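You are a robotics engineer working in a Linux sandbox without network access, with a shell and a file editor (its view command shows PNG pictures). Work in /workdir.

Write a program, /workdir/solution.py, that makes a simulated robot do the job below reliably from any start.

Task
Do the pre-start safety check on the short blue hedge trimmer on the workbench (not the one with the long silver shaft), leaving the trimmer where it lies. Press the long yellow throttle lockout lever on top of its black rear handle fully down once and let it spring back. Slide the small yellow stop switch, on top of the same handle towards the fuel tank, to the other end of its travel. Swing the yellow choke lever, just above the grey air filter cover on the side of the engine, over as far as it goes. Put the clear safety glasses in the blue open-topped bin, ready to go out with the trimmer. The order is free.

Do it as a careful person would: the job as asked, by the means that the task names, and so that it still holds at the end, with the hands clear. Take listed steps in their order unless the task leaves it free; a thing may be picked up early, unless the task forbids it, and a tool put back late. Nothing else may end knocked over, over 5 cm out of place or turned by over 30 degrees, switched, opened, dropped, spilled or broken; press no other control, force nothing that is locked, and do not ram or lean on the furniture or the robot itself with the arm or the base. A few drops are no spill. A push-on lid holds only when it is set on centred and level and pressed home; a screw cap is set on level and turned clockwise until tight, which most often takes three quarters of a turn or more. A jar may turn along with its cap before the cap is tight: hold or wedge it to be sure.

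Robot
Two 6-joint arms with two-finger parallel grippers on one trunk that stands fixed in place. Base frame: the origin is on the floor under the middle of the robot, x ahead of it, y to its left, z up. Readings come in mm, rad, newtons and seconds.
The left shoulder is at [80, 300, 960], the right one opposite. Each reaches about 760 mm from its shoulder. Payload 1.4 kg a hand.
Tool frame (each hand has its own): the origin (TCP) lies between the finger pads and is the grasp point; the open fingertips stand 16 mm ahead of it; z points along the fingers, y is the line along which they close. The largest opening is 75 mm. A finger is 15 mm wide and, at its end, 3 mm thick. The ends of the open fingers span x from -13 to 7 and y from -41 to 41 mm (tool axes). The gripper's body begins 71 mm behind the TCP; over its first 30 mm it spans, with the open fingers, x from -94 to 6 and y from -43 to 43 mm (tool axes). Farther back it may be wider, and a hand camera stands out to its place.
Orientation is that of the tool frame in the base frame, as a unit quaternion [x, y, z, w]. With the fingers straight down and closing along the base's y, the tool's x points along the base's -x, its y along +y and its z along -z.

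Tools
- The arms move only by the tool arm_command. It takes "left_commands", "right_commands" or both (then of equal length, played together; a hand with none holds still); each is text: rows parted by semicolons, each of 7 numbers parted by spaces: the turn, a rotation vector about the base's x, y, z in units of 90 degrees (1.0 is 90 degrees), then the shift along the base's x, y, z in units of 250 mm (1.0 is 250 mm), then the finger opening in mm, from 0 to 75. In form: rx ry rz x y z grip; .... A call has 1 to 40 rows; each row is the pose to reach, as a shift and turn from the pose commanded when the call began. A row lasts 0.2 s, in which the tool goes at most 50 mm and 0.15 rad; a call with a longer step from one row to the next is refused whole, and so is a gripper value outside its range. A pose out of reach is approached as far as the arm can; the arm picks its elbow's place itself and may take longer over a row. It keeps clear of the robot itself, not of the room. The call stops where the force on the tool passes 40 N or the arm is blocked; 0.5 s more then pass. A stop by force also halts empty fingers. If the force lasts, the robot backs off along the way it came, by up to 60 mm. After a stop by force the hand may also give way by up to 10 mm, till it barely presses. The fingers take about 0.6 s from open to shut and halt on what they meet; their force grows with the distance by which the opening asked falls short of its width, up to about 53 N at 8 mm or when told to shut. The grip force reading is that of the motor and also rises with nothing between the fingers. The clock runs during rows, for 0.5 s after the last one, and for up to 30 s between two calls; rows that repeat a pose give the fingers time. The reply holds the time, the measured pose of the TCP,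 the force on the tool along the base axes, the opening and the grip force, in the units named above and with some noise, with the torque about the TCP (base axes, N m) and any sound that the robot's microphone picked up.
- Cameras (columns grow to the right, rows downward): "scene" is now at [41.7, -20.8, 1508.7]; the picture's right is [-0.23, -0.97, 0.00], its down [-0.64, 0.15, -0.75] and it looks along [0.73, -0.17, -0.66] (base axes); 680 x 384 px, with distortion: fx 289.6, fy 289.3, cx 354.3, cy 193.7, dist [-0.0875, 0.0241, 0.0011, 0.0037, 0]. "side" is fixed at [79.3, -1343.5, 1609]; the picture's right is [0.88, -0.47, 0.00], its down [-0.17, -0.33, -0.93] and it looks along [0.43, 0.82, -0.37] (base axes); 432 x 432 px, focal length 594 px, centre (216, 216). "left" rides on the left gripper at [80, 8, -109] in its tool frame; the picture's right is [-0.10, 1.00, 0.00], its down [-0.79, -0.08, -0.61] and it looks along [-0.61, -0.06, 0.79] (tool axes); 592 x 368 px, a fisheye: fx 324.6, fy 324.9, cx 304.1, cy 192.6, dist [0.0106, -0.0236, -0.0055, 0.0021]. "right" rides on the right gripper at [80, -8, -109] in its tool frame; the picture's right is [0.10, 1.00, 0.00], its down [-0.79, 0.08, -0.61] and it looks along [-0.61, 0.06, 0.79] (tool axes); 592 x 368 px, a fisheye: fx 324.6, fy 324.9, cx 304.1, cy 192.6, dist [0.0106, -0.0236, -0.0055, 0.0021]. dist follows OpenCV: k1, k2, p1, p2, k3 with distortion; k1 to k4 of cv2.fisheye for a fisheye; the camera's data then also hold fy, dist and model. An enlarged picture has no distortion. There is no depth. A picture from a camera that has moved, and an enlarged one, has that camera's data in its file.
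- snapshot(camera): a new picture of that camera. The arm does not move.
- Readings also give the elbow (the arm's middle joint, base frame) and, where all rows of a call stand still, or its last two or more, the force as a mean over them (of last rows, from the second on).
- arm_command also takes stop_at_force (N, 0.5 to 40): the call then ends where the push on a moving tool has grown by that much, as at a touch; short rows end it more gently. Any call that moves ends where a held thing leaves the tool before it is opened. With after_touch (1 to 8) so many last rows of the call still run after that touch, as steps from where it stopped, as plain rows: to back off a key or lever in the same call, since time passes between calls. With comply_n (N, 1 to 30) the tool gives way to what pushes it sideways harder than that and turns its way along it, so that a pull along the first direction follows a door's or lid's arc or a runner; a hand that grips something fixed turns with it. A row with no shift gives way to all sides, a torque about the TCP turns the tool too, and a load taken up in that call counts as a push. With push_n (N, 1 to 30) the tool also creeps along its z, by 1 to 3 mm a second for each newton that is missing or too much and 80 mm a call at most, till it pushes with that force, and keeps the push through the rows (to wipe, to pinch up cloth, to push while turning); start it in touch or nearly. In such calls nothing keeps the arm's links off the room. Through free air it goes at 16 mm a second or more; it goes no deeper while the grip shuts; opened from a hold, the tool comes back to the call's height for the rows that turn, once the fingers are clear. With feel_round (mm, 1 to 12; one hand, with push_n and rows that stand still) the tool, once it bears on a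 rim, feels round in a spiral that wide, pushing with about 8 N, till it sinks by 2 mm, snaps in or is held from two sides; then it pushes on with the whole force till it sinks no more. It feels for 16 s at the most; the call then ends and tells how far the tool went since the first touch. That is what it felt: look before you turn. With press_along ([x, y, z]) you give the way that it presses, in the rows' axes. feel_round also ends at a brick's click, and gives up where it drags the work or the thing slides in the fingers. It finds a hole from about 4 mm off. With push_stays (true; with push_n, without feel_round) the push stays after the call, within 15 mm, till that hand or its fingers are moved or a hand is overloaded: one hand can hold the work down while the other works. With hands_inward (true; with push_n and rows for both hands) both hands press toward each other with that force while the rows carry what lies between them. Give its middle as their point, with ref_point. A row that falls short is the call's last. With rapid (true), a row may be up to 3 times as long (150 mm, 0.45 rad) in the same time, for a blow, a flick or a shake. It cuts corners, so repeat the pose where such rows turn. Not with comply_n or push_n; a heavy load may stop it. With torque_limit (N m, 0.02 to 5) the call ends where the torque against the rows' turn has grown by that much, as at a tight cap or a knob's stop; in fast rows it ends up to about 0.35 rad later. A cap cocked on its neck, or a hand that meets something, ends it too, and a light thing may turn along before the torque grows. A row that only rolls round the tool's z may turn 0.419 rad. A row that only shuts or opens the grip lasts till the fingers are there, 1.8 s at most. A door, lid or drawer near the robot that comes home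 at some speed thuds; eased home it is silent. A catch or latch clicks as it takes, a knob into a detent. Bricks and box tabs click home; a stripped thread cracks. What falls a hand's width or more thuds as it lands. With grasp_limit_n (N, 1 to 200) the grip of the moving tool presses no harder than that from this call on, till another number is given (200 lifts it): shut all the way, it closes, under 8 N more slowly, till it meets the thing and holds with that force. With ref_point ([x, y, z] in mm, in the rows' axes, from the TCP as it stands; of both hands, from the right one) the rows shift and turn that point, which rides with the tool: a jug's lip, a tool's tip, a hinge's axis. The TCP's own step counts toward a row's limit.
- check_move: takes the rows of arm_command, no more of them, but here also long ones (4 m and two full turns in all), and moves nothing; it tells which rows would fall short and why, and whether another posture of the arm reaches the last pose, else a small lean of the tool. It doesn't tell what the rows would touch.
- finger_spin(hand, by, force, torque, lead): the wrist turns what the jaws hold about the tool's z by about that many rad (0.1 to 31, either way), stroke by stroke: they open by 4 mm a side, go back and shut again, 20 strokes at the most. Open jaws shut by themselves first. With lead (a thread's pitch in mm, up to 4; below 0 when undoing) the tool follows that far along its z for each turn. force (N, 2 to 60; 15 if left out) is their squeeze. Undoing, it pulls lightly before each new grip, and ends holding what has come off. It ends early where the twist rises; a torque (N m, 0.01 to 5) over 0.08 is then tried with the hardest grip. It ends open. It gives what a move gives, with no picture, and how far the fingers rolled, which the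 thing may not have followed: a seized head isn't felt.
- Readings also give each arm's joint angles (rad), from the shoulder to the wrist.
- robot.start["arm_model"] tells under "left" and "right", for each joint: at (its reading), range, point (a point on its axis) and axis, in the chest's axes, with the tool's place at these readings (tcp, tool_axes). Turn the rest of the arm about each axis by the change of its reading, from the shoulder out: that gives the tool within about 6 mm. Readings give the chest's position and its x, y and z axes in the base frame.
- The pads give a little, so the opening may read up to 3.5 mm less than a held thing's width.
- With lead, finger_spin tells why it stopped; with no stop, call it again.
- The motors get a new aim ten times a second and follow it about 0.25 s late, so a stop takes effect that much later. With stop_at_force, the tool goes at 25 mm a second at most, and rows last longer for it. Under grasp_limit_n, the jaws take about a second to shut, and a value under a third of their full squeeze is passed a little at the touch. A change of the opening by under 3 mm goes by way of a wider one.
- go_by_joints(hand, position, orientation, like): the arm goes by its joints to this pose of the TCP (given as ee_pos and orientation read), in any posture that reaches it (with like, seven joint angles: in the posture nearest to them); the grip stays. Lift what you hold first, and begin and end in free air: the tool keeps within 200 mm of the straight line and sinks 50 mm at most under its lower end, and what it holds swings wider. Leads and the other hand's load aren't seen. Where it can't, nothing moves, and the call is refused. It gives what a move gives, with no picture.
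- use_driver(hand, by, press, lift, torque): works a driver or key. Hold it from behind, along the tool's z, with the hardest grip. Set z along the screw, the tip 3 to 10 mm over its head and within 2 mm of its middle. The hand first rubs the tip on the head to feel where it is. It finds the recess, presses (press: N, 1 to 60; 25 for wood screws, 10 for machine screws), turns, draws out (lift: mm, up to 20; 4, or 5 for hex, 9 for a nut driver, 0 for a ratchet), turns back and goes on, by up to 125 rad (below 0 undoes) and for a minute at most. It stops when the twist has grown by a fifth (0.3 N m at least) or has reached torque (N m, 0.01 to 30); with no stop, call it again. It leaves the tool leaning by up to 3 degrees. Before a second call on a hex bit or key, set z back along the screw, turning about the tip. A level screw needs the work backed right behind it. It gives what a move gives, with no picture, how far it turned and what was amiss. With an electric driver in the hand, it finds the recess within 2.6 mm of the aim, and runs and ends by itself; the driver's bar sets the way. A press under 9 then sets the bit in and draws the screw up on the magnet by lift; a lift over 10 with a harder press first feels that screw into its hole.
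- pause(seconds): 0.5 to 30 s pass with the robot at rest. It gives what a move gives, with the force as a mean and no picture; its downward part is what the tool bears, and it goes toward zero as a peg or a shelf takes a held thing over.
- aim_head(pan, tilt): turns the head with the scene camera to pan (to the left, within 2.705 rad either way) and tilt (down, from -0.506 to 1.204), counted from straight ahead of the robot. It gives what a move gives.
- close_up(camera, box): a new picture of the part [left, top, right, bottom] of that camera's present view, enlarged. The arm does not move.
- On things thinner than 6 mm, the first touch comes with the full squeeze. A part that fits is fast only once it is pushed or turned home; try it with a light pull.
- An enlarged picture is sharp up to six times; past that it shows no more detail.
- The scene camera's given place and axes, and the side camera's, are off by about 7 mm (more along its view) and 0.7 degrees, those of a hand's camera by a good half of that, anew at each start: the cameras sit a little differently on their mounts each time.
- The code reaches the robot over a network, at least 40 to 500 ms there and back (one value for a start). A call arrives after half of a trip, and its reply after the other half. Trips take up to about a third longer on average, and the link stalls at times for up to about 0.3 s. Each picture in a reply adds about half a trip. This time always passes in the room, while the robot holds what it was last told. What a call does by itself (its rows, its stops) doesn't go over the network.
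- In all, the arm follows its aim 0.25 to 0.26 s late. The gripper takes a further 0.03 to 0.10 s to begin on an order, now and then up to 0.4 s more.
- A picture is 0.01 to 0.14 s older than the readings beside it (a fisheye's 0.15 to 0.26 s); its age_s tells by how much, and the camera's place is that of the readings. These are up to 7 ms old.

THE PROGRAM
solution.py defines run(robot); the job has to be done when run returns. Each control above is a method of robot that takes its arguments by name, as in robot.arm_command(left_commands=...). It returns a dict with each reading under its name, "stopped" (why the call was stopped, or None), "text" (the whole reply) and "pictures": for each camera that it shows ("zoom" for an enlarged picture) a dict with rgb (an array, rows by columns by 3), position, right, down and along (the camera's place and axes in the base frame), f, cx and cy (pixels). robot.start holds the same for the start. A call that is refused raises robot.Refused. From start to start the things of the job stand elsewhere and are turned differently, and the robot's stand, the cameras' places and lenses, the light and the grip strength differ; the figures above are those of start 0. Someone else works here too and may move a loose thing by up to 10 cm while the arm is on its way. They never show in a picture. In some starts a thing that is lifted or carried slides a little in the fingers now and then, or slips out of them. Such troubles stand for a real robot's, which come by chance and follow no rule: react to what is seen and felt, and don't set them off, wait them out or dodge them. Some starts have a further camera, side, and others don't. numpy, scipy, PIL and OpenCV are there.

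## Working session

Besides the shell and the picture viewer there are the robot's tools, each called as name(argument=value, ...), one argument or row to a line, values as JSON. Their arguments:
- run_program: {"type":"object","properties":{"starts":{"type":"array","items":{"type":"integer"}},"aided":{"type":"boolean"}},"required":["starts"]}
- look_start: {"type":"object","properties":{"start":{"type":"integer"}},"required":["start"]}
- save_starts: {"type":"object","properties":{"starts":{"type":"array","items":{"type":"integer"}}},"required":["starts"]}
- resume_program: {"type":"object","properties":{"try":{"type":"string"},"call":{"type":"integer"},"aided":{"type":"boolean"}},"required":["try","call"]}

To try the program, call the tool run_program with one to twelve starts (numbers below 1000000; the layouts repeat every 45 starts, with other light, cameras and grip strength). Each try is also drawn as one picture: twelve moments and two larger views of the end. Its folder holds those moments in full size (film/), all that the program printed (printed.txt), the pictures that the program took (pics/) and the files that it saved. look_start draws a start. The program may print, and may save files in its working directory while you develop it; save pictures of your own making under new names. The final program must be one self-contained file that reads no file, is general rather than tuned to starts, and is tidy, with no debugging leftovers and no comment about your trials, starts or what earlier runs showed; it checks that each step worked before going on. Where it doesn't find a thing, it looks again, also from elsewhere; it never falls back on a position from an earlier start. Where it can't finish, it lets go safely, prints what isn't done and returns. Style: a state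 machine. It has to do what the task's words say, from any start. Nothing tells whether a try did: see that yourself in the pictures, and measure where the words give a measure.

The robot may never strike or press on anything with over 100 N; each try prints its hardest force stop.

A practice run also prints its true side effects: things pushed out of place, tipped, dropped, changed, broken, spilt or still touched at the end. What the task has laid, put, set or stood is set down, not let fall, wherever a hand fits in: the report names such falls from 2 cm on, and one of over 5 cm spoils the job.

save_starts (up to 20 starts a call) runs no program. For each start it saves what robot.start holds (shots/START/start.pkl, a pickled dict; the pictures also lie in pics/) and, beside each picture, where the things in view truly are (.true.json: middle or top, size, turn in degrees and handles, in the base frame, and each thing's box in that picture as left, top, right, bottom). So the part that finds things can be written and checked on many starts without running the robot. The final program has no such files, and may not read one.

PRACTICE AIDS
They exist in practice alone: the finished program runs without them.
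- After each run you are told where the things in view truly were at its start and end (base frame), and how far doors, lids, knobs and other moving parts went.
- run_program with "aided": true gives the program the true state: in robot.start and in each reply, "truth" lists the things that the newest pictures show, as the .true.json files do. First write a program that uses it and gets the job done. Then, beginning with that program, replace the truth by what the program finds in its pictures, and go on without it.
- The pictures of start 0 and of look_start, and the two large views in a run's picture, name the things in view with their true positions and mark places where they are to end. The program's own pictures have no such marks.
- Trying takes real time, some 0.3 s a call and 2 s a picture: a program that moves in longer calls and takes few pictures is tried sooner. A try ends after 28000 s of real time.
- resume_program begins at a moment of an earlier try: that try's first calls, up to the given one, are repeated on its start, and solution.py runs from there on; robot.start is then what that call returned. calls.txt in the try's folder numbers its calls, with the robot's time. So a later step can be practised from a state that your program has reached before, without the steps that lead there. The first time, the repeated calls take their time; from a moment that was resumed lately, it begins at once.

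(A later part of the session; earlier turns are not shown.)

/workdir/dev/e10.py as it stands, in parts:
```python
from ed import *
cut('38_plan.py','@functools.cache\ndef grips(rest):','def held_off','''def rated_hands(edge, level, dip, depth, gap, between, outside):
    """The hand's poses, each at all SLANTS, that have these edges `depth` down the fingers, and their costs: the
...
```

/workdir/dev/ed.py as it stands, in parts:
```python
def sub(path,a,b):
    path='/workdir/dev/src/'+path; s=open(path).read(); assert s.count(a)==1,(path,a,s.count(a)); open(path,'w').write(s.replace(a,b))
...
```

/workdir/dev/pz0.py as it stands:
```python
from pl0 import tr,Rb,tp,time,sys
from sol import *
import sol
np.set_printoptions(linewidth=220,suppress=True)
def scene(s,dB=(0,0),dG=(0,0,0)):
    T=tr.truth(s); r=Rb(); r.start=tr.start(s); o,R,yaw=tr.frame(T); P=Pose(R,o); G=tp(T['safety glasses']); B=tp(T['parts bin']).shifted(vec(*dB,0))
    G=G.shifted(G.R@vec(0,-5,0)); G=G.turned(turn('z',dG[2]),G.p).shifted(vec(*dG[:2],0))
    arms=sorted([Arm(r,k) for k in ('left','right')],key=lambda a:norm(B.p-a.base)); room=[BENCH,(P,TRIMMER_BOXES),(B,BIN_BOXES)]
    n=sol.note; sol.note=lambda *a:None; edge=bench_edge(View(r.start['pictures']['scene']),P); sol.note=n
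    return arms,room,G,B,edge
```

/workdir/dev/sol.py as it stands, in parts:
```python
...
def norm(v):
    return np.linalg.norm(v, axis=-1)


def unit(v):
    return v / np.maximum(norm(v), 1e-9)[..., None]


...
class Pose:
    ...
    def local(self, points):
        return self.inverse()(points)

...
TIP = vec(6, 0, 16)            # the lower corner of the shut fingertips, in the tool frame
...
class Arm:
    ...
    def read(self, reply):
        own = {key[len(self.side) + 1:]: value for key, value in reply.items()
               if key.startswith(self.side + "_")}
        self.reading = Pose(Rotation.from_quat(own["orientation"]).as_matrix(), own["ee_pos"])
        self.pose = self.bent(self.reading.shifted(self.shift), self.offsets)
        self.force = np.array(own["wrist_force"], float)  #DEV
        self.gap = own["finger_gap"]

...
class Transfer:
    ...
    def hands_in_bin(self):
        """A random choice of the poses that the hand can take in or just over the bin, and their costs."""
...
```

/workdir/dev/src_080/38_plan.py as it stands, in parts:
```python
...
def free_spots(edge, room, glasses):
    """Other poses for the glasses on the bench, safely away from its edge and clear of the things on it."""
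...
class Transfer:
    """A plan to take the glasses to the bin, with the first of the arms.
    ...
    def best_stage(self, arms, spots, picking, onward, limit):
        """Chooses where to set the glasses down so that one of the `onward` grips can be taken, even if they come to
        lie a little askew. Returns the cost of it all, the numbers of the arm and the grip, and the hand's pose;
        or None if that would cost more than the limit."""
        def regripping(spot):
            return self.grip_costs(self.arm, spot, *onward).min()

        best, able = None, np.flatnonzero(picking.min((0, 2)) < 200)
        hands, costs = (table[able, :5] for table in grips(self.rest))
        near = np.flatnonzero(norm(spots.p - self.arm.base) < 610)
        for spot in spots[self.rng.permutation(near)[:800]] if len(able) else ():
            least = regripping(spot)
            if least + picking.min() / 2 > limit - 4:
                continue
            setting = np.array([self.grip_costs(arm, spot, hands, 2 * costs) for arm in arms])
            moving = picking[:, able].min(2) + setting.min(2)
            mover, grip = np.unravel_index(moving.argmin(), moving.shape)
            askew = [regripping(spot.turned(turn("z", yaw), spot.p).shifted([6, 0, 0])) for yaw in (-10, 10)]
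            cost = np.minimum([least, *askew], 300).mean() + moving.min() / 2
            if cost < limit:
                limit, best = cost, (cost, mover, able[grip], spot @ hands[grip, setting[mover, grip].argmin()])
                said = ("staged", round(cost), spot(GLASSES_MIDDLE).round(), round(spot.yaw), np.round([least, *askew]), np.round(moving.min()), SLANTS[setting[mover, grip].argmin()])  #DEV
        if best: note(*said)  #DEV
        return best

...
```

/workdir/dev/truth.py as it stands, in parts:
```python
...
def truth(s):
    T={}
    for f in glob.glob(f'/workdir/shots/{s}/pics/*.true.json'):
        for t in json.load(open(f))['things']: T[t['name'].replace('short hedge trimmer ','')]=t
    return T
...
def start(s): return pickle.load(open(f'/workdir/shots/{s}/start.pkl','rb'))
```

```bash
cd /workdir/dev; cat src/35_find.py; cat src/39_controls.py
```

```text
# ---------------------------------------------------------------- finding and following things
#
# `search` finds a thing anew in a picture and has its camera check it closely; `track` follows it in
# a picture from a hand. Both tell whether they recognised it.

def grounded(view, pose, points):
    """The pose moved along the line of sight till the lowest of its points is on the bench."""
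    ray = pose(points.mean(0)) - view.eye
    return pose.shifted(ray * (BENCH_Z - pose(points)[:, 2].min()) / ray[2])


def standing(view, pose, middle):
    """The pose set upright about the thing's middle, with its origin on the bench."""
    return grounded(view, pose.turned(turn("z", pose.yaw) @ pose.R.T, pose(middle)), np.zeros((1, 3)))


class Trimmer:
    name, boxes = "trimmer", TRIMMER_BOXES

    def __init__(self):
        self.pose = None
        self.states = {"switch": 0.0, "choke": 0.0}

    @staticmethod
    def guess(view):
        places = grid_of(span(1000, 12), span(1000, 12), [BENCH_Z])
        places = places[(norm(places[:, :2]) < 1000) & (places[:, 0] > 200) & view.shows(view.project(places))]
        return search_bench(view, trimmer_marks(view, 2), Pose(np.eye(3), np.zeros(3)), places, span(60, 10), 12)[0]

    def search(self, view, camera):
        before, self.pose = self.pose, self.guess(view)
        close = camera.zoom(self.pose(TRIMMER_MIDDLE), 600)
        if not self.track(close, TRIMMER_MIDDLE, 16, unsure=("switch", "choke")):
            self.pose = before
            return False
        self.states.update({name: self.state_of(close, name) for name in ("switch", "choke")})
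        self.pose = standing(close, self.pose, TRIMMER_MIDDLE)
        return True

    def track(self, view, target, reach=0, unsure=()):
        cues = trimmer_cues({name: state for name, state in self.states.items() if name not in unsure})
        pivot = self.pose(target)
        fits = [refine(view, self.pose, cues, reaches, pivot, slack)
                for reaches, slack in (((3, 2, 2), (2, 0.7)), ((7, 4, 2, 2), (4, 1.5)))]
        if reach:
            marks = trimmer_marks(view, 3 * view.pixels_per_mm(pivot))
            for depth in span(reach, 15):
                shifts = grid_of(span(reach, 4), span(reach, 4), [depth]) @ view.axes
                guess = best_match(view, marks, self.pose, shifts)[0]
                fits.append(refine(view, guess, cues, (8, 5, 3, 2), pivot, (15, 4 if reach > 20 else 1.5)))
        pose, agreeing = max(fits, key=lambda fit: fit[1][:, 6].sum())
        found = agreeing[:, 6].sum() > max(17, 0.55 * cues(view, pose, 4)[:, 6].sum())
        log(self, view, pose, f"{agreeing[:, 6].sum():.0f}/{cues(view, pose, 4)[:, 6].sum():.0f}", found, target=target, reach=reach, unsure=unsure)  #DEV
        if found:
            self.pose = pose
        return found

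    def hides(self, eye, points):
        """The share of the points that lie behind or inside the trimmer, seen from there."""
        return behind_boxes(self.pose.local(eye), self.pose.local(points), TRIMMER_BOXES).mean()

    def state_of(self, view, name):
        """The share of its travel at which the control covers the yellow in the picture best."""
        covered = functools.partial(self.covered, view, yellowness(view.rgb) - 0.2, name)
        note(f"   {name} {max(np.linspace(0, 1.2, 49), key=covered):.2f}", " ".join(f"{covered(s):.0f}" for s in np.linspace(0, 1.2, 7)))  #DEV
        return max(np.linspace(0, 1, 41), key=covered)

    def lever_is_up(self, view):
        note("  lever area", round(self.covered(view, yellowness(view.rgb), "lever", 0)))  #DEV
        return self.covered(view, yellowness(view.rgb), "lever", 0) > 65

    def covered(self, view, image, name, state):
        """The sum of the image over the part's silhouette, in square mm."""
        corners = self.pose(part_corners(name, state))
        mask = view.silhouette(corners, PARTS[name][1]) * (1 - view.blind)
        return (mask * image).sum() / view.pixels_per_mm(corners[0]) ** 2


class Bin:
    name, boxes = "bin", BIN_BOXES

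    def __init__(self):
        self.pose = None

    @staticmethod
    def fit(view, pose, reach, yaws):
        """Tries the bin round the pose and fits the likeliest placements. Returns the best one, how
        well it covers the blue and the share of its outline that is seen."""
        rate = bin_overlap(view, pose(BIN_MIDDLE), 190 + reach)
        guesses = [pose.turned(turn("z", yaw), pose.p).shifted(shift) for yaw in yaws
                   for shift in grid_of(span(reach, 20), span(reach, 20), [0])]
        fits = []
        for guess in [pose, *sorted(guesses, key=rate)[-5:]]:
            for reaches, slack in (((25, 14, 7), (15, 3)), ((10, 5, 3), (8, 1.5))):
                guess, agreeing = refine(view, guess, bin_cues, reaches, guess(BIN_MIDDLE), slack)
            fits.append((guess, rate(guess), share_seen(view, guess, bin_outline(view, guess)[0], agreeing)))
        return max(fits, key=lambda fit: fit[1] + 0.2 * fit[2] - 0.1 * np.tanh(norm(fit[0].p - pose.p) / 50))

    def search(self, view, camera):
        """Takes a close look at each large blue patch within reach."""
        _, _, stats, middles = cv2.connectedComponentsWithStats((blueness(view.rgb) > 0.5).astype(np.uint8))
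        for area, middle in sorted(zip(stats[1:, cv2.CC_STAT_AREA], middles[1:]), key=lambda patch: -patch[0]):
            place = view.on_level(middle, BENCH_Z + BIN_MIDDLE[2])[0]
            if area > 9000 * view.pixels_per_mm(place) ** 2 and norm(place[:2]) < 1200:
                close = camera.zoom(place, 560)
                pose, overlap, share = self.fit(close, Pose(np.eye(3), place - BIN_MIDDLE), 60, range(0, 360, 12))
                log(self, close, pose, f"{overlap:.2f}/{share:.2f}", overlap > 0.7 and share > 0.55)  #DEV
                if overlap > 0.7 and share > 0.55:
                    self.pose = standing(close, pose, BIN_MIDDLE)
                    return True
        return False

    @staticmethod
    def steadied(view, pose, before, pivot, slack):
        """A fit to a few edges can slide far. Returns the pose near the earlier one that matches the same edges
        best, and the share of them that it does match."""
        cues = bin_cues(view, pose, 3)
        cues = cues[np.abs(misfit(view, pose, cues)) < 1.5]
        near, agreeing = refine(view, before, lambda *_: cues, (40, 15, 6), pivot, slack)
        return near, len(agreeing) / max(len(cues), 1)

    def seen_again(self, view, before):
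        """Its pose in a picture from the head, near an earlier one; None if it is not recognised there."""
        pose, overlap, share = self.fit(view, before, 100, span(24, 12))
        near, matched = self.steadied(view, pose, before, before(BIN_MIDDLE), (8, 1.5))
        pose = standing(view, near if matched > 0.8 else pose, BIN_MIDDLE)
        log(self, view, pose, f"watch {overlap:.2f}/{share:.2f} d={norm(pose(BIN_INSIDE) - before(BIN_INSIDE)).max():.0f}", overlap > 0.7 and share > 0.55)  #DEV
        return pose if overlap > 0.7 and share > 0.55 else None

    def track(self, view, slack):
        """Allows for the camera being off by about `slack` (mm, degrees), not for the bin having been moved."""
        before, rate, fits = self.pose, bin_overlap(view, self.pose(BIN_MIDDLE), 230), []
        guesses = [before.shifted(shift) for shift in slack[0] * grid_of(span(3, 1), span(3, 1), span(1, 1))]
        for pose in [before, *sorted(guesses, key=rate)[-3:]]:
            for reaches in ((20, 12, 7), (10, 5, 3)):
                pose = refine(view, pose, bin_cues, reaches, view.eye, (10, 1))[0]
            pose = self.steadied(view, pose, before, view.eye, slack)[0]
            cues, change = bin_cues(view, pose, 4), pose @ before.inverse()
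            share = share_seen(view, pose, bin_outline(view, pose)[0], cues[np.abs(misfit(view, pose, cues)) < 2])
            jump = vec(norm(change(view.eye) - view.eye), np.degrees(norm(rotvec_of(change.R)))) / slack
            fits.append((pose, rate(pose), share, jump @ jump))
        pose, overlap, share, jump = max(fits, key=lambda fit: fit[1] + 0.2 * fit[2] - fit[3] / 200)
        found = overlap > 0.7 and share > 0.45 and jump < 40
        log(self, view, pose, f"{overlap:.2f}/{share:.2f}/{jump:.0f}", found, reach=4 * slack[0])  #DEV
        if found:
            self.pose = pose
        return found

    def holds(self, point):
        return box_distance(self.pose.local(point), BIN_BLOCK) < 0

    def floor_seen(self, *eyes):
        """How much of the space just over the floor can be seen from these places."""
        return 1 - behind_boxes(self.pose.local(eyes)[:, None], BIN_INSIDE, BIN_WALLS).all(0).mean()

    def shows_glasses(self, view):
        """Whether thin white lines show against the blue of the floor."""
        pixels, scale = grid_of(*map(np.arange, view.size)), view.pixels_per_mm(self.pose.p)
        eye, rays = self.pose.local(view.eye), view.rays(pixels) @ self.pose.R
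        ends = eye + rays * (eye[2] - 30) / np.maximum(-rays[:, 2:], 1e-3)
        inside = (np.abs(ends[:, :2]) < [66, 108]).all(1) & view.shows(pixels)
        inside[inside] = ~behind_boxes(eye, ends[inside], BIN_WALLS + [-3, 3, -3, 3, 0, 3])
        white = (ridges(view, scale)[0] > 3) & (blueness(view.rgb) < 0.3)
        note("  pale", round(white.T.ravel()[inside].sum() / scale ** 2), round(self.floor_seen(view.eye), 2))  #DEV
        return white.T.ravel()[inside].sum() > 60 * scale ** 2


class Glasses:
    name, boxes = "glasses", vec([-73, 73, -21, 34, 0, 44])

    def __init__(self, trimmer):
        self.trimmer = trimmer
        self.forget()

    def forget(self):
        self.pose, self.likeness = None, 0.52

    @staticmethod
    def fit(view, guesses, shifts, yaws, slack):
        """Searches round each guess and fits the likeliest; returns the best pose and the share that agrees."""
        scale = np.median([view.pixels_per_mm(guess(GLASSES_MIDDLE)) for guess in guesses])
        images = ridges(view, scale)
        soft, sharp, fits = glasses_marks(images, 4 * scale), glasses_marks(images, 1.5 * scale), []
        matches = [best_match(view, soft, guess, shifts, yaws) for guess in guesses]
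        for pose, _ in sorted(matches, key=lambda match: -match[1])[:8]:
            nudges = grid_of(span(7, 1.4), span(7, 1.4), [0]) @ view.facing(pose.p)
            pose = best_match(view, sharp, pose, nudges, span(6, 2))[0]
            fits.append(fit_glasses(view, images, pose, pose(GLASSES_MIDDLE), slack))
        return max(fits, key=lambda fit: fit[1])

    def search(self, view, camera):
        places = grid_of(span(1100, 90), span(1100, 90), [BENCH_Z])
        places = places[(view.pixels_per_mm(places) > 0.6) & view.shows(view.project(places + GLASSES_MIDDLE), -30)]
        for rest in RESTS if len(places) else ():
            pose, share = self.fit(view, [resting(rest, place) for place in places],
                                   grid_of(span(45, 6), span(45, 6), [0]), range(0, 360, 8), (8, 2))
            log(self, view, pose, f"{share:.2f} rest {rest}", share > 0.45)  #DEV
            if share > 0.45 and self.confirm(camera, pose(GLASSES_MIDDLE)):
                return True
        return False

    def confirm(self, camera, place):
        """Takes a close look at the place, for the glasses lying in any way, and keeps the best match so far."""
        view = camera.zoom(place, 300)
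        pose, share = self.fit(view, [resting(rest, place).turned(turn("z", yaw), place) for rest in RESTS
                                      for yaw in range(0, 360, 30)],
                               grid_of(span(36, 4), span(36, 4), [0]), span(12, 6), (8, 3))
        log(self, view, pose, f"{share:.2f} up {pose.R[2].round(2)} hid {self.trimmer.hides(view.eye, pose(GLASSES)):.1f}", share > 0.63)  #DEV
        if self.trimmer.hides(view.eye, pose(GLASSES)) > 0.6:
            return False
        if share > self.likeness:
            self.pose, self.likeness = grounded(view, pose, GLASSES), share
        return share > 0.63

    def track(self, view, target, reach=0):
        """Fits them where they are expected, searches within the reach, and tries starts all round if that is poor.

        From very near, no fit is good enough to go by; a fair one where they are expected shows that they are there."""
        images, axes = ridges(view, view.pixels_per_mm(self.pose.p)), view.facing(self.pose(GLASSES_MIDDLE))
        fits = [fit_glasses(view, images, self.pose, self.pose(target), (4, 2))]
        if reach:
            fits.append(self.fit(view, [self.pose.shifted(depth * axes[2]) for depth in span(reach, 10)],
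                                 grid_of(span(reach, 3), span(reach, 3), [0]) @ axes, span(8, 4), (10, 4)))
        if max(share for _, share in fits) < 0.75:
            fits += [fit_glasses(view, images, self.pose.shifted(shift), self.pose(target), (4, 1.5))
                     for shift in grid_of(span(14, 7), span(14, 7), [0]) @ axes]
        pose, share = max(fits, key=lambda fit: fit[1])
        log(self, view, pose, f"{share:.2f}", share > 0.55, target=target, reach=reach)  #DEV
        if share > 0.55:
            self.pose = pose
        return share > 0.55 or (fits[0][1] > 0.3 and norm(self.pose(GLASSES_LINES) - view.eye).min() < 110)

    def track_held(self, view, tool):
        """Follows the glasses in the fingers; the farther they seem to have slid or swung, the plainer it must be."""
        def trust(fit):
            return fit[1] - np.interp(norm(fit[0](GLASSES) - self.pose(GLASSES)).max(), [8, 25], [0, 0.25])

        swung = [self.pose.turned(rotation(np.radians(angle) * tool.R[:, 1]), tool.p) for angle in span(70, 7)]
        slid = grid_of(span(18, 3), span(3, 3), span(18, 3)) @ tool.R.T
        near = fit_glasses(view, ridges(view, view.pixels_per_mm(self.pose.p)), self.pose, tool.p, (4, 2))
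        best = max(near, self.fit(view, swung, slid, (0,), (8, 6)), key=trust)
        log(self, view, best[0], f"held {best[1]:.2f}/{trust(best):.2f}", trust(best) > 0.52)  #DEV
        if trust(best) > 0.52:
            self.pose = best[0]


# ---------------------------------------------------------------- the ways to the controls
#
# A route lists poses of the hand in the trimmer's frame, each with the tolerance to which it is to
# be met; the first one is in free air. `skew` turns the hand away from square for an easier reach.

LEVER_GAP, SWITCH_GAP, CHOKE_GAP = 62, 42, 75
RIGHT_TIP, CHOKE_HEIGHT = TIP - [0, CHOKE_GAP / 2, 0], 144
HANDLE_GAP = 34    # with the fingers shut on the handle and the lever down


def lever_route(skew):
    """The open fingers go over and under the handle, behind the trigger, to squeeze the lever down."""
    up = vec(0, 0.326, 0.946)
    axes = rotation(np.radians(skew) * up) @ tool_axes(0, 0, 71)
    end = Pose(axes, vec(3, 151, 133.3) - 21.5 * up).backed(16)
    return [(end.backed(100), None), (end.backed(30), vec(3, 2, 2)), (end, vec(2, 2, 2))]


def switch_route(skew):
    """One finger comes down behind the switch and one before the handle's end, to draw the two together."""
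    axes = tool_axes(skew, 12, 15)
    over = at_tip(axes, vec(3, 72, 152))
    return [(over.shifted(turn("z", skew) @ [-63, 0, 8]), None), (over, vec(2, 2, 2)),
            (at_tip(axes, vec(3, 71.5, 139)), vec(2, 2, 1.5))]


def choke_route(skew):
    """The right finger alone slips in between the lever's end and the plug lead."""
    axes = tool_axes(skew + 3, 15)
    steps = [([-135, -144, 172], None), ([-97, -146, 154], vec(6, 3, 3)),
             ([-82, -148.1, 146.5], vec(3.5, 1, 1.5)), ([-65.5, -148.2, CHOKE_HEIGHT], vec(2, 2, 1.5))]
    return [(Pose(axes, tip - axes @ RIGHT_TIP), tolerance) for tip, tolerance in steps]


ROUTES = {"lever": (lever_route, (0, -8, 8, -16, 16)), "switch": (switch_route, (0, -8, 8, -16, 16)),
          "choke": (choke_route, (0, -6, 8, 16))}
```

```bash
cd /workdir/dev; python3 - <<'E'
from ed import *
sub('38_plan.py',"np.flatnonzero(picking.min((0, 2)) < 200)","np.flatnonzero(picking.min((0, 2)) < max(200, picking.min() + 30))")
E
./build.sh; cat > pz8.py <<'E'
from pz0 import *
for s in map(int,sys.argv[1:]):
    arms,room,G,B,edge=scene(s); u=-unit((B.p-arms[0].base)*[1,1,0])
    print('=====',s,'bin',B.p.round(),round(B.yaw),'dist',round(norm((B.p-arms[0].base)[:2])),'edge-local',edge.local(B.p).round(), 'glasses',G.p.round())
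    for d in (0,20,35):
        arms,room,G,B,edge=scene(s,d*u[:2]); spots=free_spots(edge,room,G); print('--',d,flush=True)
        try: Transfer(arms,room,G,B,spots,[])
        except Trouble as e: print(e)
E
(python3 pz8.py 23 > o1.txt &  python3 pz8.py 44 > o2.txt; wait); cat o1.txt o2.txt | cut -c1-190; ls ../shots | wc -l
```

```text
===== 23 bin [ 773. -396.  920.] 109 dist 719 edge-local [ 253. -554.    0.] glasses [ 557. -106.  920.]
-- 0
pinch False 5 4
direct 179 1884 788 x=38 dip=64 fwd=28 lean=0 back=0 q=None -> fall=37 low=12 tilt=41 roll=-19 clear=2 q=[-9, 61, 30, 21, 3, -19]
ideal [ 54.  69.  97. 122. 136. 149.]
staged 97 [ 564. -246.  945.] -92 [78. 74. 85.] 36.0 [20  0]
stage right [ 566. -245.  953.] [ 15.  34.  71.  62.  44. 101.]
plan 0 97 8 x=18 dip=49 fwd=17 lean=10 back=10 q=None -> fall=48 low=34 tilt=31 roll=-19 clear=2 q=[-9, 61, 30, 21, 3, -19]
-- 20
pinch False 5 4
direct 143 1665 1081 x=38 dip=64 fwd=28 lean=0 back=0 q=None -> fall=27 low=7 tilt=35 roll=-21 clear=1 q=[-8, 60, 29, 30, 7, -20]
ideal [34. 37. 41. 44. 52. 88.]
staged 64 [ 600. -286.  945.] -47 [60. 60. 60.] 9.0 [0 0]
stage right [ 600. -286.  945.] [ 5. 44. 53. 60. 28. 46.]
plan 0 64 6 x=-1 dip=54 fwd=5 lean=10 back=10 q=None -> fall=43 low=30 tilt=31 roll=-21 clear=1 q=[-8, 60, 29, 30, 7, -20]
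-- 35
pinch False 5 4
direct 125 1524 1399 x=38 dip=64 fwd=28 lean=0 back=0 q=None -> fall=23 low=5 tilt=31 roll=-19 clear=1 q=[-9, 57, 32, 33, 3, -21]
ideal [28. 30. 32. 36. 40. 67.]
staged 55 [ 564. -486.  945.] -62 [52. 53. 52.] 6.0 [0 0]
stage right [ 564. -486.  945.] [-17.  40.  59.  53.  24.  39.]
plan 0 55 6 x=-1 dip=54 fwd=5 lean=10 back=10 q=None -> fall=37 low=27 tilt=27 roll=-19 clear=1 q=[-9, 57, 32, 33, 3, -21]
===== 44 bin [ 716. -388.  920.] 6 dist 662 edge-local [ 151. -568.    0.] glasses [ 710. -197.  920.]
-- 0
pinch False 19 405
direct 218 405 1705 x=38 dip=44 fwd=-8 lean=0 back=-0 q=None -> fall=51 low=51 tilt=2 roll=-1 clear=1 q=[-1, 57, 30, 39, 10, 5]
ideal [33. 34. 41. 43. 50. 66.]
staged 74 [ 609. -200.  945.] -124 [46. 47. 47.] 55.0 [-20   0]
stage right [ 610. -200.  958.] [ -2.  40.  62.  61. -43. -94.]
plan 0 74 19 x=49 dip=57 fwd=-20 lean=20 back=-16 q=None -> fall=59 low=55 tilt=13 roll=-1 clear=1 q=[-1, 57, 30, 39, 10, 5]
-- 20
pinch False 19 502
direct 188 363 2000 x=38 dip=44 fwd=-8 lean=0 back=-0 q=None -> fall=42 low=40 tilt=6 roll=-4 clear=1 q=[-3, 56, 30, 46, 7, 0]
ideal [23. 26. 27. 29. 31. 33.]
staged 69 [ 609. -200.  945.] -124 [37. 37. 50.] 57.0 [-20   0]
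stage right [ 610. -200.  958.] [ -2.  40.  62.  61. -43. -94.]
plan 0 69 19 x=49 dip=57 fwd=-20 lean=20 back=-16 q=None -> fall=49 low=45 tilt=8 roll=-4 clear=1 q=[-3, 56, 30, 46, 7, 0]
-- 35
pinch False 22 575
direct 161 353 2000 x=38 dip=44 fwd=-8 lean=0 back=-0 q=None -> fall=36 low=32 tilt=9 roll=2 clear=1 q=[-3, 55, 30, 50, 3, 7]
ideal [21. 23. 24. 25. 28. 35.]
plan 0 161 38 x=38 dip=44 fwd=-8 lean=20 back=-18 q=None -> fall=36 low=32 tilt=9 roll=2 clear=1 q=[-3, 55, 30, 50, 3, 7]
50
```

```bash
cd /workdir/runs; ls | tail -30 | tr '\n' ' '; ls 080_start788; grep -rl "let fall" . --include=*.txt --include=*.json 2>/dev/null | head; du -sh /workdir/runs; df -h /workdir | tail -1
```

```text
075_start726 075_start727 075_start728 075_start729 075_start730 075_start731 076_start725 077_start725 078_start725 079_start732 079_start733 079_start734 079_start735 079_start736 079_start737 079_start738 079_start739 079_start740 079_start741 079_start742 079_start770 080_start743 080_start764 080_start788 080_start809 080_start833 080_start854 080_start878 080_start899 081_start788 calls.txt
film
film.png
log0.pkl
log1.pkl
notes.txt
pics
printed.txt
solution.py
12G	/workdir/runs
/dev/vda        252G   14G   68G  17% /
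```

```bash
cd /workdir/runs; for s in 080_start743 080_start833 080_start878 080_start809 080_start854 080_start899; do echo "== $s"; grep -h "^correct\|^direct\|^ideal\|^staged\|^plan \|^release\|TROUBLE" $s/notes.txt | sed '/TASK lever/q' | cut -c1-130 | head -14; grep "^replan" $s/notes.txt | tail -1 | cut -c1-140; done
```

```text
== 080_start743
correct right [-1.7  2.1 -2.9] [-6.  1.  0.]
direct 201 1940 635 x=38 dip=69 fwd=28 lean=0 back=-0 q=None -> fall=41 low=11 tilt=50 roll=-19 clear=1 q=[-11, 62, 29, 19, 1, -16
ideal [119. 147. 151. 171. 173. 200.]
staged 159 [ 565. -276.  944.] -78 [152. 143. 154.] 19.0 [10  0]
plan 0 159 7 x=18 dip=49 fwd=17 lean=10 back=10 q=None -> fall=54 low=37 tilt=34 roll=-19 clear=1 q=[-11, 62, 29, 19, 1, -16]
release [-1.1  0.4 -4. ] 4.4 [-9.7 -2.6 -4. ]
correct right [ 0.1 -0.1 -0.1] [-1.  2.  0.]
direct 156 2120 633 x=-45 dip=85 fwd=32 lean=0 back=0 q=None -> fall=38 low=2 tilt=66 roll=23 clear=1 q=[-7, 61, 29, 19, 5, 30]
ideal [101. 140. 149. 152. 158. 180.]
staged 123 [ 574. -313.  945.] -125 [115. 115. 115.] 15.0 [0 0]
plan 0 123 12 x=-18 dip=54 fwd=17 lean=20 back=-20 q=None -> fall=58 low=38 tilt=40 roll=23 clear=1 q=[-7, 61, 29, 19, 5, 30]
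TROUBLE the glasses could not be recognised from the hand
correct right [0.2 0.1 0.2] [-1. -0.  2.]
direct 135 1996 639 x=46 dip=80 fwd=33 lean=0 back=0 q=None -> fall=34 low=-1 tilt=62 roll=-22 clear=1 q=[-10, 62, 31, 16, 3, -18]
replan 129 x=44 dip=89 fwd=29 lean=0 back=0 q=None -> fall=37 low=1 tilt=71 roll=-23 clear=1 q=[-9, 62, 29, 18, 7, -19]
== 080_start833
correct right [-1.   1.3 -3.2] [7. 6. 4.]
direct 215 2008 555 x=38 dip=69 fwd=28 lean=0 back=-0 q=None -> fall=46 low=14 tilt=52 roll=-19 clear=1 q=[-11, 63, 29, 15, 2, -16
ideal [140. 143. 157. 163. 165. 184.]
staged 172 [ 578. -271.  944.] -93 [155. 154. 160.] 31.0 [20  0]
plan 0 172 5 x=18 dip=49 fwd=17 lean=10 back=10 q=None -> fall=58 low=40 tilt=36 roll=-19 clear=1 q=[-11, 63, 29, 15, 2, -16]
release [-0.4  0.3 -0.7] 4.3 [-4.  -2.2 -0.6]
correct right [-0.2 -0.3 -0.5] [-1.  0. -2.]
direct 157 2341 518 x=45 dip=85 fwd=32 lean=0 back=0 q=None -> fall=39 low=7 tilt=64 roll=-14 clear=1 q=[-10, 61, 30, 21, 13, -6]
ideal [159. 162. 173. 178. 188. 209.]
plan 0 157 14 x=46 dip=85 fwd=32 lean=20 back=-16 q=None -> fall=39 low=7 tilt=64 roll=-14 clear=1 q=[-10, 61, 30, 21, 13, -6]
TROUBLE the glasses could not be recognised from the hand
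correct right [0.2 0.  0. ] [ 0.  0. -1.]
direct 175 2501 527 x=-47 dip=75 fwd=34 lean=0 back=0 q=None -> fall=43 low=9 tilt=58 roll=23 clear=1 q=[-8, 62, 30, 14, 0, 28]
ideal [144. 155. 159. 161. 170. 184.]
replan 135 x=-48 dip=80 fwd=33 lean=0 back=-0 q=None -> fall=37 low=2 tilt=61 roll=24 clear=2 q=[-7, 62, 29, 17, -1, 28]
== 080_start878
correct right [-1.3  0.9 -3.5] [-2. 11.  4.]
direct 205 1983 622 x=39 dip=58 fwd=28 lean=0 back=-0 q=None -> fall=44 low=20 tilt=41 roll=-22 clear=1 q=[-9, 63, 30, 16, 4, -18]
ideal [129. 137. 147. 151. 155. 176.]
staged 163 [ 565. -342.  944.] -92 [149. 147. 158.] 23.0 [10  0]
plan 0 163 7 x=18 dip=49 fwd=17 lean=10 back=10 q=None -> fall=55 low=38 tilt=36 roll=-22 clear=1 q=[-9, 63, 30, 16, 4, -18]
release [-1.1  1.3 -1.4] 4.2 [-2.6 -0.4 -0.1]
correct right [ 0.2 -0.1 -0.2] [-0.  2.  1.]
direct 163 2483 613 x=-47 dip=71 fwd=34 lean=0 back=0 q=None -> fall=41 low=11 tilt=52 roll=23 clear=1 q=[-8, 62, 31, 14, 1, 28]
ideal [111. 146. 151. 155. 173. 180.]
staged 133 [ 573. -205.  944.] -115 [125. 125. 125.] 15.0 [0 0]
plan 0 133 12 x=-18 dip=54 fwd=17 lean=20 back=-20 q=None -> fall=60 low=37 tilt=42 roll=23 clear=1 q=[-8, 62, 31, 14, 1, 28]
release [-2.6 -1.6 -6.3] 3.9 [4.1 1.  2. ]
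correct right [-0.1  0.   0. ] [-1.  0. -1.]
direct 125 1915 621 x=45 dip=85 fwd=32 lean=0 back=0 q=None -> fall=35 low=-1 tilt=68 roll=-22 clear=1 q=[-10, 63, 30, 15, 4, -17]
replan 126 x=43 dip=86 fwd=30 lean=0 back=0 q=None -> fall=37 low=0 tilt=69 roll=-21 clear=1 q=[-9, 63, 29, 16, 5, -18]
== 080_start809
correct right [-2.9 -0.4  1.2] [-16.   2.   2.]
direct 256 354 1301 x=38 dip=44 fwd=-8 lean=0 back=-0 q=None -> fall=59 low=58 tilt=5 roll=1 clear=2 q=[-1, 57, 30, 36, 7, 4]
ideal [ 47.  51.  71.  76.  93. 119.]
staged 111 [ 639. -194.  944.] -139 [ 68. 102.  71.] 62.0 [-20   0]
plan 0 111 27 x=49 dip=57 fwd=-20 lean=20 back=-16 q=None -> fall=67 low=60 tilt=17 roll=1 clear=2 q=[-1, 57, 30, 36, 7, 4]
release [-1.   1.3 -3.2] 4.0 [-4.5  0.5 -0.2]
correct right [ 0.  -0.  -0.1] [-4.  1. -1.]
direct 219 413 1238 x=-41 dip=44 fwd=26 lean=0 back=0 q=None -> fall=49 low=42 tilt=14 roll=5 clear=1 q=[-5, 60, 30, 27, -18, -4]
ideal [ 57.  76. 115. 120. 124. 144.]
staged 93 [ 628. -205.  945.] -130 [82. 73. 83.] 28.0 [-10   0]
plan 0 93 11 x=18 dip=49 fwd=-5 lean=10 back=-10 q=None -> fall=64 low=51 tilt=25 roll=5 clear=1 q=[-5, 60, 30, 27, -18, -4]
release [-0.8  0.8 -2.5] 4.5 [-8.8  0.1 -1.6]
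correct right [-0.1  0.   0.2] [ 2. -0. -1.]
direct 112 453 1318 x=44 dip=80 fwd=26 lean=0 back=-0 q=None -> fall=28 low=-12 tilt=79 roll=-24 clear=2 q=[0, 61, 29, 25, 15, -21
replan 126 x=41 dip=64 fwd=11 lean=0 back=0 q=None -> fall=38 low=-3 tilt=85 roll=-22 clear=1 q=[-1, 57, 29, 40, 8, -22]
== 080_start854
correct right [-2.6 -0.2  1.6] [-8.  3.  4.]
direct 253 389 1270 x=38 dip=44 fwd=-8 lean=0 back=-0 q=None -> fall=59 low=59 tilt=7 roll=3 clear=1 q=[-1, 58, 29, 36, 9, 7]
ideal [ 80. 104. 111. 115. 118. 133.]
staged 136 [ 619. -202.  945.] -124 [100. 105. 104.] 65.0 [-20   0]
plan 0 136 26 x=49 dip=61 fwd=-23 lean=30 back=-24 q=None -> fall=71 low=60 tilt=24 roll=3 clear=1 q=[-1, 58, 29, 36, 9, 7]
release [-2.   1.5 -5.7] 3.4 [-7.2  1.5 -1.8]
correct right [-0.2  0.3  0.5] [-1. -4.  0.]
direct 65 434 1309 x=44 dip=85 fwd=28 lean=0 back=-0 q=None -> fall=25 low=-12 tilt=73 roll=-22 clear=2 q=[0, 61, 31, 25, 18, -18]
plan 0 65 17 x=45 dip=85 fwd=28 lean=20 back=-16 q=None -> fall=25 low=-12 tilt=73 roll=-22 clear=2 q=[0, 61, 31, 25, 18, -18]
release [ -9.2   7.2 -11.1] 4.5 [5.4 0.3 4.3]
TROUBLE the right arm was stopped: stopped in row 3 (right hand): the force on the tool passed its limit at 40 N (the readings are
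release [-0.4 -2.8  0.5] 26.6 [-12.   -0.2  -2.8]
correct right [ 0.3 -0.5 -0.5] [-3.  4. -1.]
correct left [ 4.3 -1.3 -5.3] [19.  5. -4.]
replan 48 x=46 dip=85 fwd=30 lean=0 back=-0 q=None -> fall=25 low=-12 tilt=72 roll=-23 clear=2 q=[0, 62, 30, 26, 18, -20]
== 080_start899
correct right [-3.1 -0.6  0.8] [-3.  1. -0.]
direct 243 422 1405 x=27 dip=39 fwd=-5 lean=0 back=-0 q=None -> fall=56 low=55 tilt=4 roll=0 clear=1 q=[-2, 58, 29, 39, 9, 5]
ideal [ 41.  45.  54.  62.  76. 108.]
staged 87 [ 631. -224.  944.] -139 [57. 67. 65.] 48.0 [-10   0]
plan 0 87 30 x=39 dip=53 fwd=-15 lean=20 back=-18 q=None -> fall=63 low=57 tilt=16 roll=0 clear=1 q=[-2, 58, 29, 39, 9, 5]
release [ 0.8  0.3 -3.5] 4.4 [-7.1  0.8 -2.3]
correct right [0.2 0.  0.4] [-3.  1.  2.]
direct 61 521 1383 x=44 dip=80 fwd=26 lean=0 back=-0 q=None -> fall=25 low=-12 tilt=77 roll=-19 clear=3 q=[-1, 59, 32, 27, 17, -15
plan 0 61 15 x=45 dip=80 fwd=26 lean=20 back=-16 q=None -> fall=25 low=-12 tilt=77 roll=-19 clear=3 q=[-1, 59, 32, 27, 17, -15]
release [-5.   2.9 -4.9] 5.2 [-13.1   0.2   1.3]
correct left [ 4.8 -0.7 -5.6] [26.  4. -4.]
replan 82 x=38 dip=79 fwd=22 lean=0 back=-0 q=None -> fall=32 low=-8 tilt=81 roll=-23 clear=2 q=[0, 61, 30, 25, 20, -18]
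```

```bash
cd /workdir/dev; cat > st2.py <<'E'
import glob,re,collections,truth as tr,numpy as np
rows=collections.defaultdict(list)
for d in sorted(glob.glob('/workdir/runs/0[67][0-9]_start*')+glob.glob('/workdir/runs/080_start*')):
    try: t=open(d+'/notes.txt').read()
    except: continue
    s=int(d.split('start')[1]); re_=re.findall(r'^replan (\d+) .*fall=(-?\d+) low=(-?\d+) tilt=(\d+)',t,re.M); idl=re.findall(r'^ideal \[ *(\d+)',t,re.M)
    if re_: rows[s%45].append(f"{'i'+idl[0] if idl else ''}:{re_[-1][0]}/f{re_[-1][1]}/l{re_[-1][2]}"+('*' if 'renew' in t else ''))
out=[]
for l in range(45):
    T=tr.truth(l); b=T['parts bin']; c=np.array(b['centre'][:2]); ch=tr.start(l)['chest position']
    d=min(np.linalg.norm(c-[ch[0]+60,ch[1]+y]) for y in (300,-300)); out.append((round(d),l,round(b['yaw']),rows[l][-5:]))
for o in sorted(out,reverse=True): print(*o[:3],*o[3])
E
python3 st2.py
```

```text
719 23 109 i116:141/f38/l2 i119:129/f37/l1 i121:169/f46/l15 i140:135/f37/l2 i129:126/f37/l0
696 31 -173 i58:100/f33/l-3 i56:72/f28/l-7
695 36 -146 :6/f10/l2 i6:19/f15/l-12 i8:24/f17/l-12
673 24 -15 :113/f36/l-1 :106/f34/l-3 :80/f29/l-6
672 28 157 i27:29/f18/l-12 i30:33/f19/l-12
662 44 6 i47:278/f34/l1 i40:191/f52/l52 i47:126/f38/l-3 i80:48/f25/l-12 i41:82/f32/l-8
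652 0 -96 :3/f6/l1 :1/f3/l2
650 10 -110
646 30 -156 i19:7/f8/l2 i19:19/f16/l-12
622 9 -71
617 43 -42 :1/f2/l2 :0/f1/l2
610 32 61 :76/f25/l18 :8/f5/l2
599 6 63 :17/f15/l-12
587 18 -146 :54/f24/l-9* :5/f9/l2 :4/f5/l2 :7/f10/l2
587 15 112 :20/f18/l-12 :22/f16/l-12
575 7 -49 :0/f2/l2 :0/f2/l2
564 25 39 :13/f10/l1
561 8 151
560 1 38 :5/f5/l2
556 34 -138 :0/f1/l2 :0/f-0/l2 :0/f2/l2
556 5 -12 :18/f12/l-3 :22/f11/l-5 :14/f11/l0
556 4 124 :6/f10/l2
550 29 46 :11/f7/l2
549 2 -40 :0/f1/l2
547 33 95 :29/f12/l7 :6/f2/l2
544 39 52 :6/f7/l2 :17/f11/l-3
544 20 158 :10/f10/l2
541 13 114 :25/f11/l-2 :16/f7/l2
540 26 -84 :0/f1/l2 :0/f0/l2 :0/f0/l2
538 35 154 :8/f10/l0 :8/f4/l2
538 12 180 :0/f1/l2
520 40 -60 :0/f0/l2 :0/f-1/l2
517 19 168 :8/f8/l2*
514 41 50 :62/f21/l11 :3/f7/l2
495 17 -99 :0/f1/l2
495 16 -116 :0/f2/l2*
480 21 -166 :0/f1/l2
478 38 88 :4/f9/l2 :3/f4/l2
475 27 -94 :0/f0/l2
473 22 -43 :0/f1/l2
472 14 -113 :0/f1/l2
470 11 -92
465 42 -115 :0/f2/l2 :0/f2/l2
465 37 53 :3/f5/l2 :2/f3/l2
434 3 -108 :0/f2/l2
```

```bash
cd /workdir/dev; cat > pz9.py <<'E'
from pz0 import *
for s in (23,31,36,24,28,44,0,10,30,9,43,32,6,18,15,7,5):
    out=[]
    for d in (-15,0,35):
        arms,room,G,B,edge=scene(s); u=-unit((B.p-arms[0].base)*[1,1,0]); arms,room,G,B,edge=scene(s,d*u[:2])
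        t=Transfer.__new__(Transfer); t.arm,t.room,t.bin_pose,t.tried,t.rng,t.rest,t.gap=arms[0],room,B,[],np.random.default_rng(0),0,26
        h,c=t.hands_in_bin(); z=h(TIP)[:,2]; out.append(f"d{d}: n={len(z)} min={z.min():.0f} p2={np.percentile(z,2):.0f} med={np.median(z):.0f} good={z[c<20].min(initial=999):.0f}")
    print(s,round(norm((B.p-35*u-arms[0].base)[:2])),*out,sep=' | ',flush=True)
E
python3 pz9.py; python3 mont.py 2 1 ../shots/23/pics/*scene.png ../shots/44/pics/*scene.png ../shots/31/pics/*scene.png ../shots/24/pics/*scene.png; cat mont.py | head -20
```

```text
23 | 719 | d-15: n=586 min=102 p2=110 med=128 good=102 | d0: n=788 min=98 p2=107 med=127 good=98 | d35: n=1399 min=81 p2=95 med=126 good=81
31 | 696 | d-15: n=731 min=85 p2=105 med=127 good=96 | d0: n=1016 min=68 p2=101 med=126 good=91 | d35: n=1860 min=68 p2=93 med=124 good=73
36 | 695 | d-15: n=1396 min=37 p2=71 med=121 good=56 | d0: n=1806 min=37 p2=71 med=120 good=55 | d35: n=2000 min=16 p2=65 med=118 good=33
24 | 673 | d-15: n=1150 min=99 p2=107 med=127 good=99 | d0: n=1498 min=91 p2=101 med=126 good=91 | d35: n=2000 min=65 p2=88 med=124 good=71
28 | 672 | d-15: n=1147 min=87 p2=105 med=127 good=87 | d0: n=1476 min=81 p2=100 med=126 good=87 | d35: n=2000 min=51 p2=89 med=124 good=77
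44 | 662 | d-15: n=1310 min=83 p2=103 med=127 good=83 | d0: n=1705 min=81 p2=98 med=126 good=81 | d35: n=2000 min=50 p2=87 med=123 good=66
0 | 652 | d-15: n=854 min=19 p2=45 med=112 good=21 | d0: n=1004 min=19 p2=43 med=111 good=21 | d35: n=1327 min=14 p2=42 med=110 good=14
10 | 650 | d-15: n=881 min=16 p2=44 med=112 good=22 | d0: n=1044 min=16 p2=41 med=111 good=22 | d35: n=1370 min=14 p2=37 med=108 good=14
30 | 646 | d-15: n=2000 min=38 p2=75 med=121 good=47 | d0: n=2000 min=33 p2=71 med=120 good=33 | d35: n=934 min=22 p2=62 med=120 good=22
9 | 622 | d-15: n=1094 min=21 p2=43 med=111 good=23 | d0: n=1262 min=21 p2=43 med=110 good=23 | d35: n=1358 min=17 p2=39 med=109 good=23
43 | 617 | d-15: n=810 min=29 p2=56 med=118 good=55 | d0: n=965 min=23 p2=53 med=117 good=53 | d35: n=1081 min=23 p2=48 med=114 good=27
32 | 610 | d-15: n=2000 min=39 p2=76 med=121 good=40 | d0: n=2000 min=16 p2=73 med=121 good=40 | d35: n=801 min=14 p2=62 med=120 good=15
6 | 599 | d-15: n=2000 min=42 p2=73 med=121 good=52 | d0: n=2000 min=31 p2=68 med=120 good=35 | d35: n=855 min=14 p2=52 med=119 good=18
18 | 587 | d-15: n=948 min=22 p2=62 med=119 good=22 | d0: n=977 min=17 p2=52 med=117 good=20 | d35: n=1146 min=17 p2=39 med=114 good=20
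15 | 587 | d-15: n=2000 min=18 p2=71 med=119 good=30 | d0: n=809 min=25 p2=65 med=120 good=49 | d35: n=918 min=16 p2=40 med=117 good=33
7 | 575 | d-15: n=1120 min=15 p2=45 med=114 good=35 | d0: n=1191 min=15 p2=40 med=113 good=19 | d35: n=1361 min=15 p2=35 med=110 good=15
5 | 556 | d-15: n=2000 min=21 p2=67 med=118 good=40 | d0: n=846 min=22 p2=63 med=119 good=22 | d35: n=1045 min=13 p2=37 med=115 good=17
(1360, 768)
import sys,glob
from PIL import Image
# usage: mont.py cols scale files...
cols=int(sys.argv[1]); sc=float(sys.argv[2]); fs=sys.argv[3:]
ims=[Image.open(f).convert('RGB') for f in fs]; w=max(i.width for i in ims); h=max(i.height for i in ims)
W=Image.new('RGB',(w*cols,h*((len(ims)+cols-1)//cols)))
for i,m in enumerate(ims): W.paste(m,((i%cols)*w,(i//cols)*h))
W=W.resize((int(W.width*sc),int(W.height*sc)),Image.LANCZOS); W.save('/workdir/dev/v.png'); print(W.size)
```

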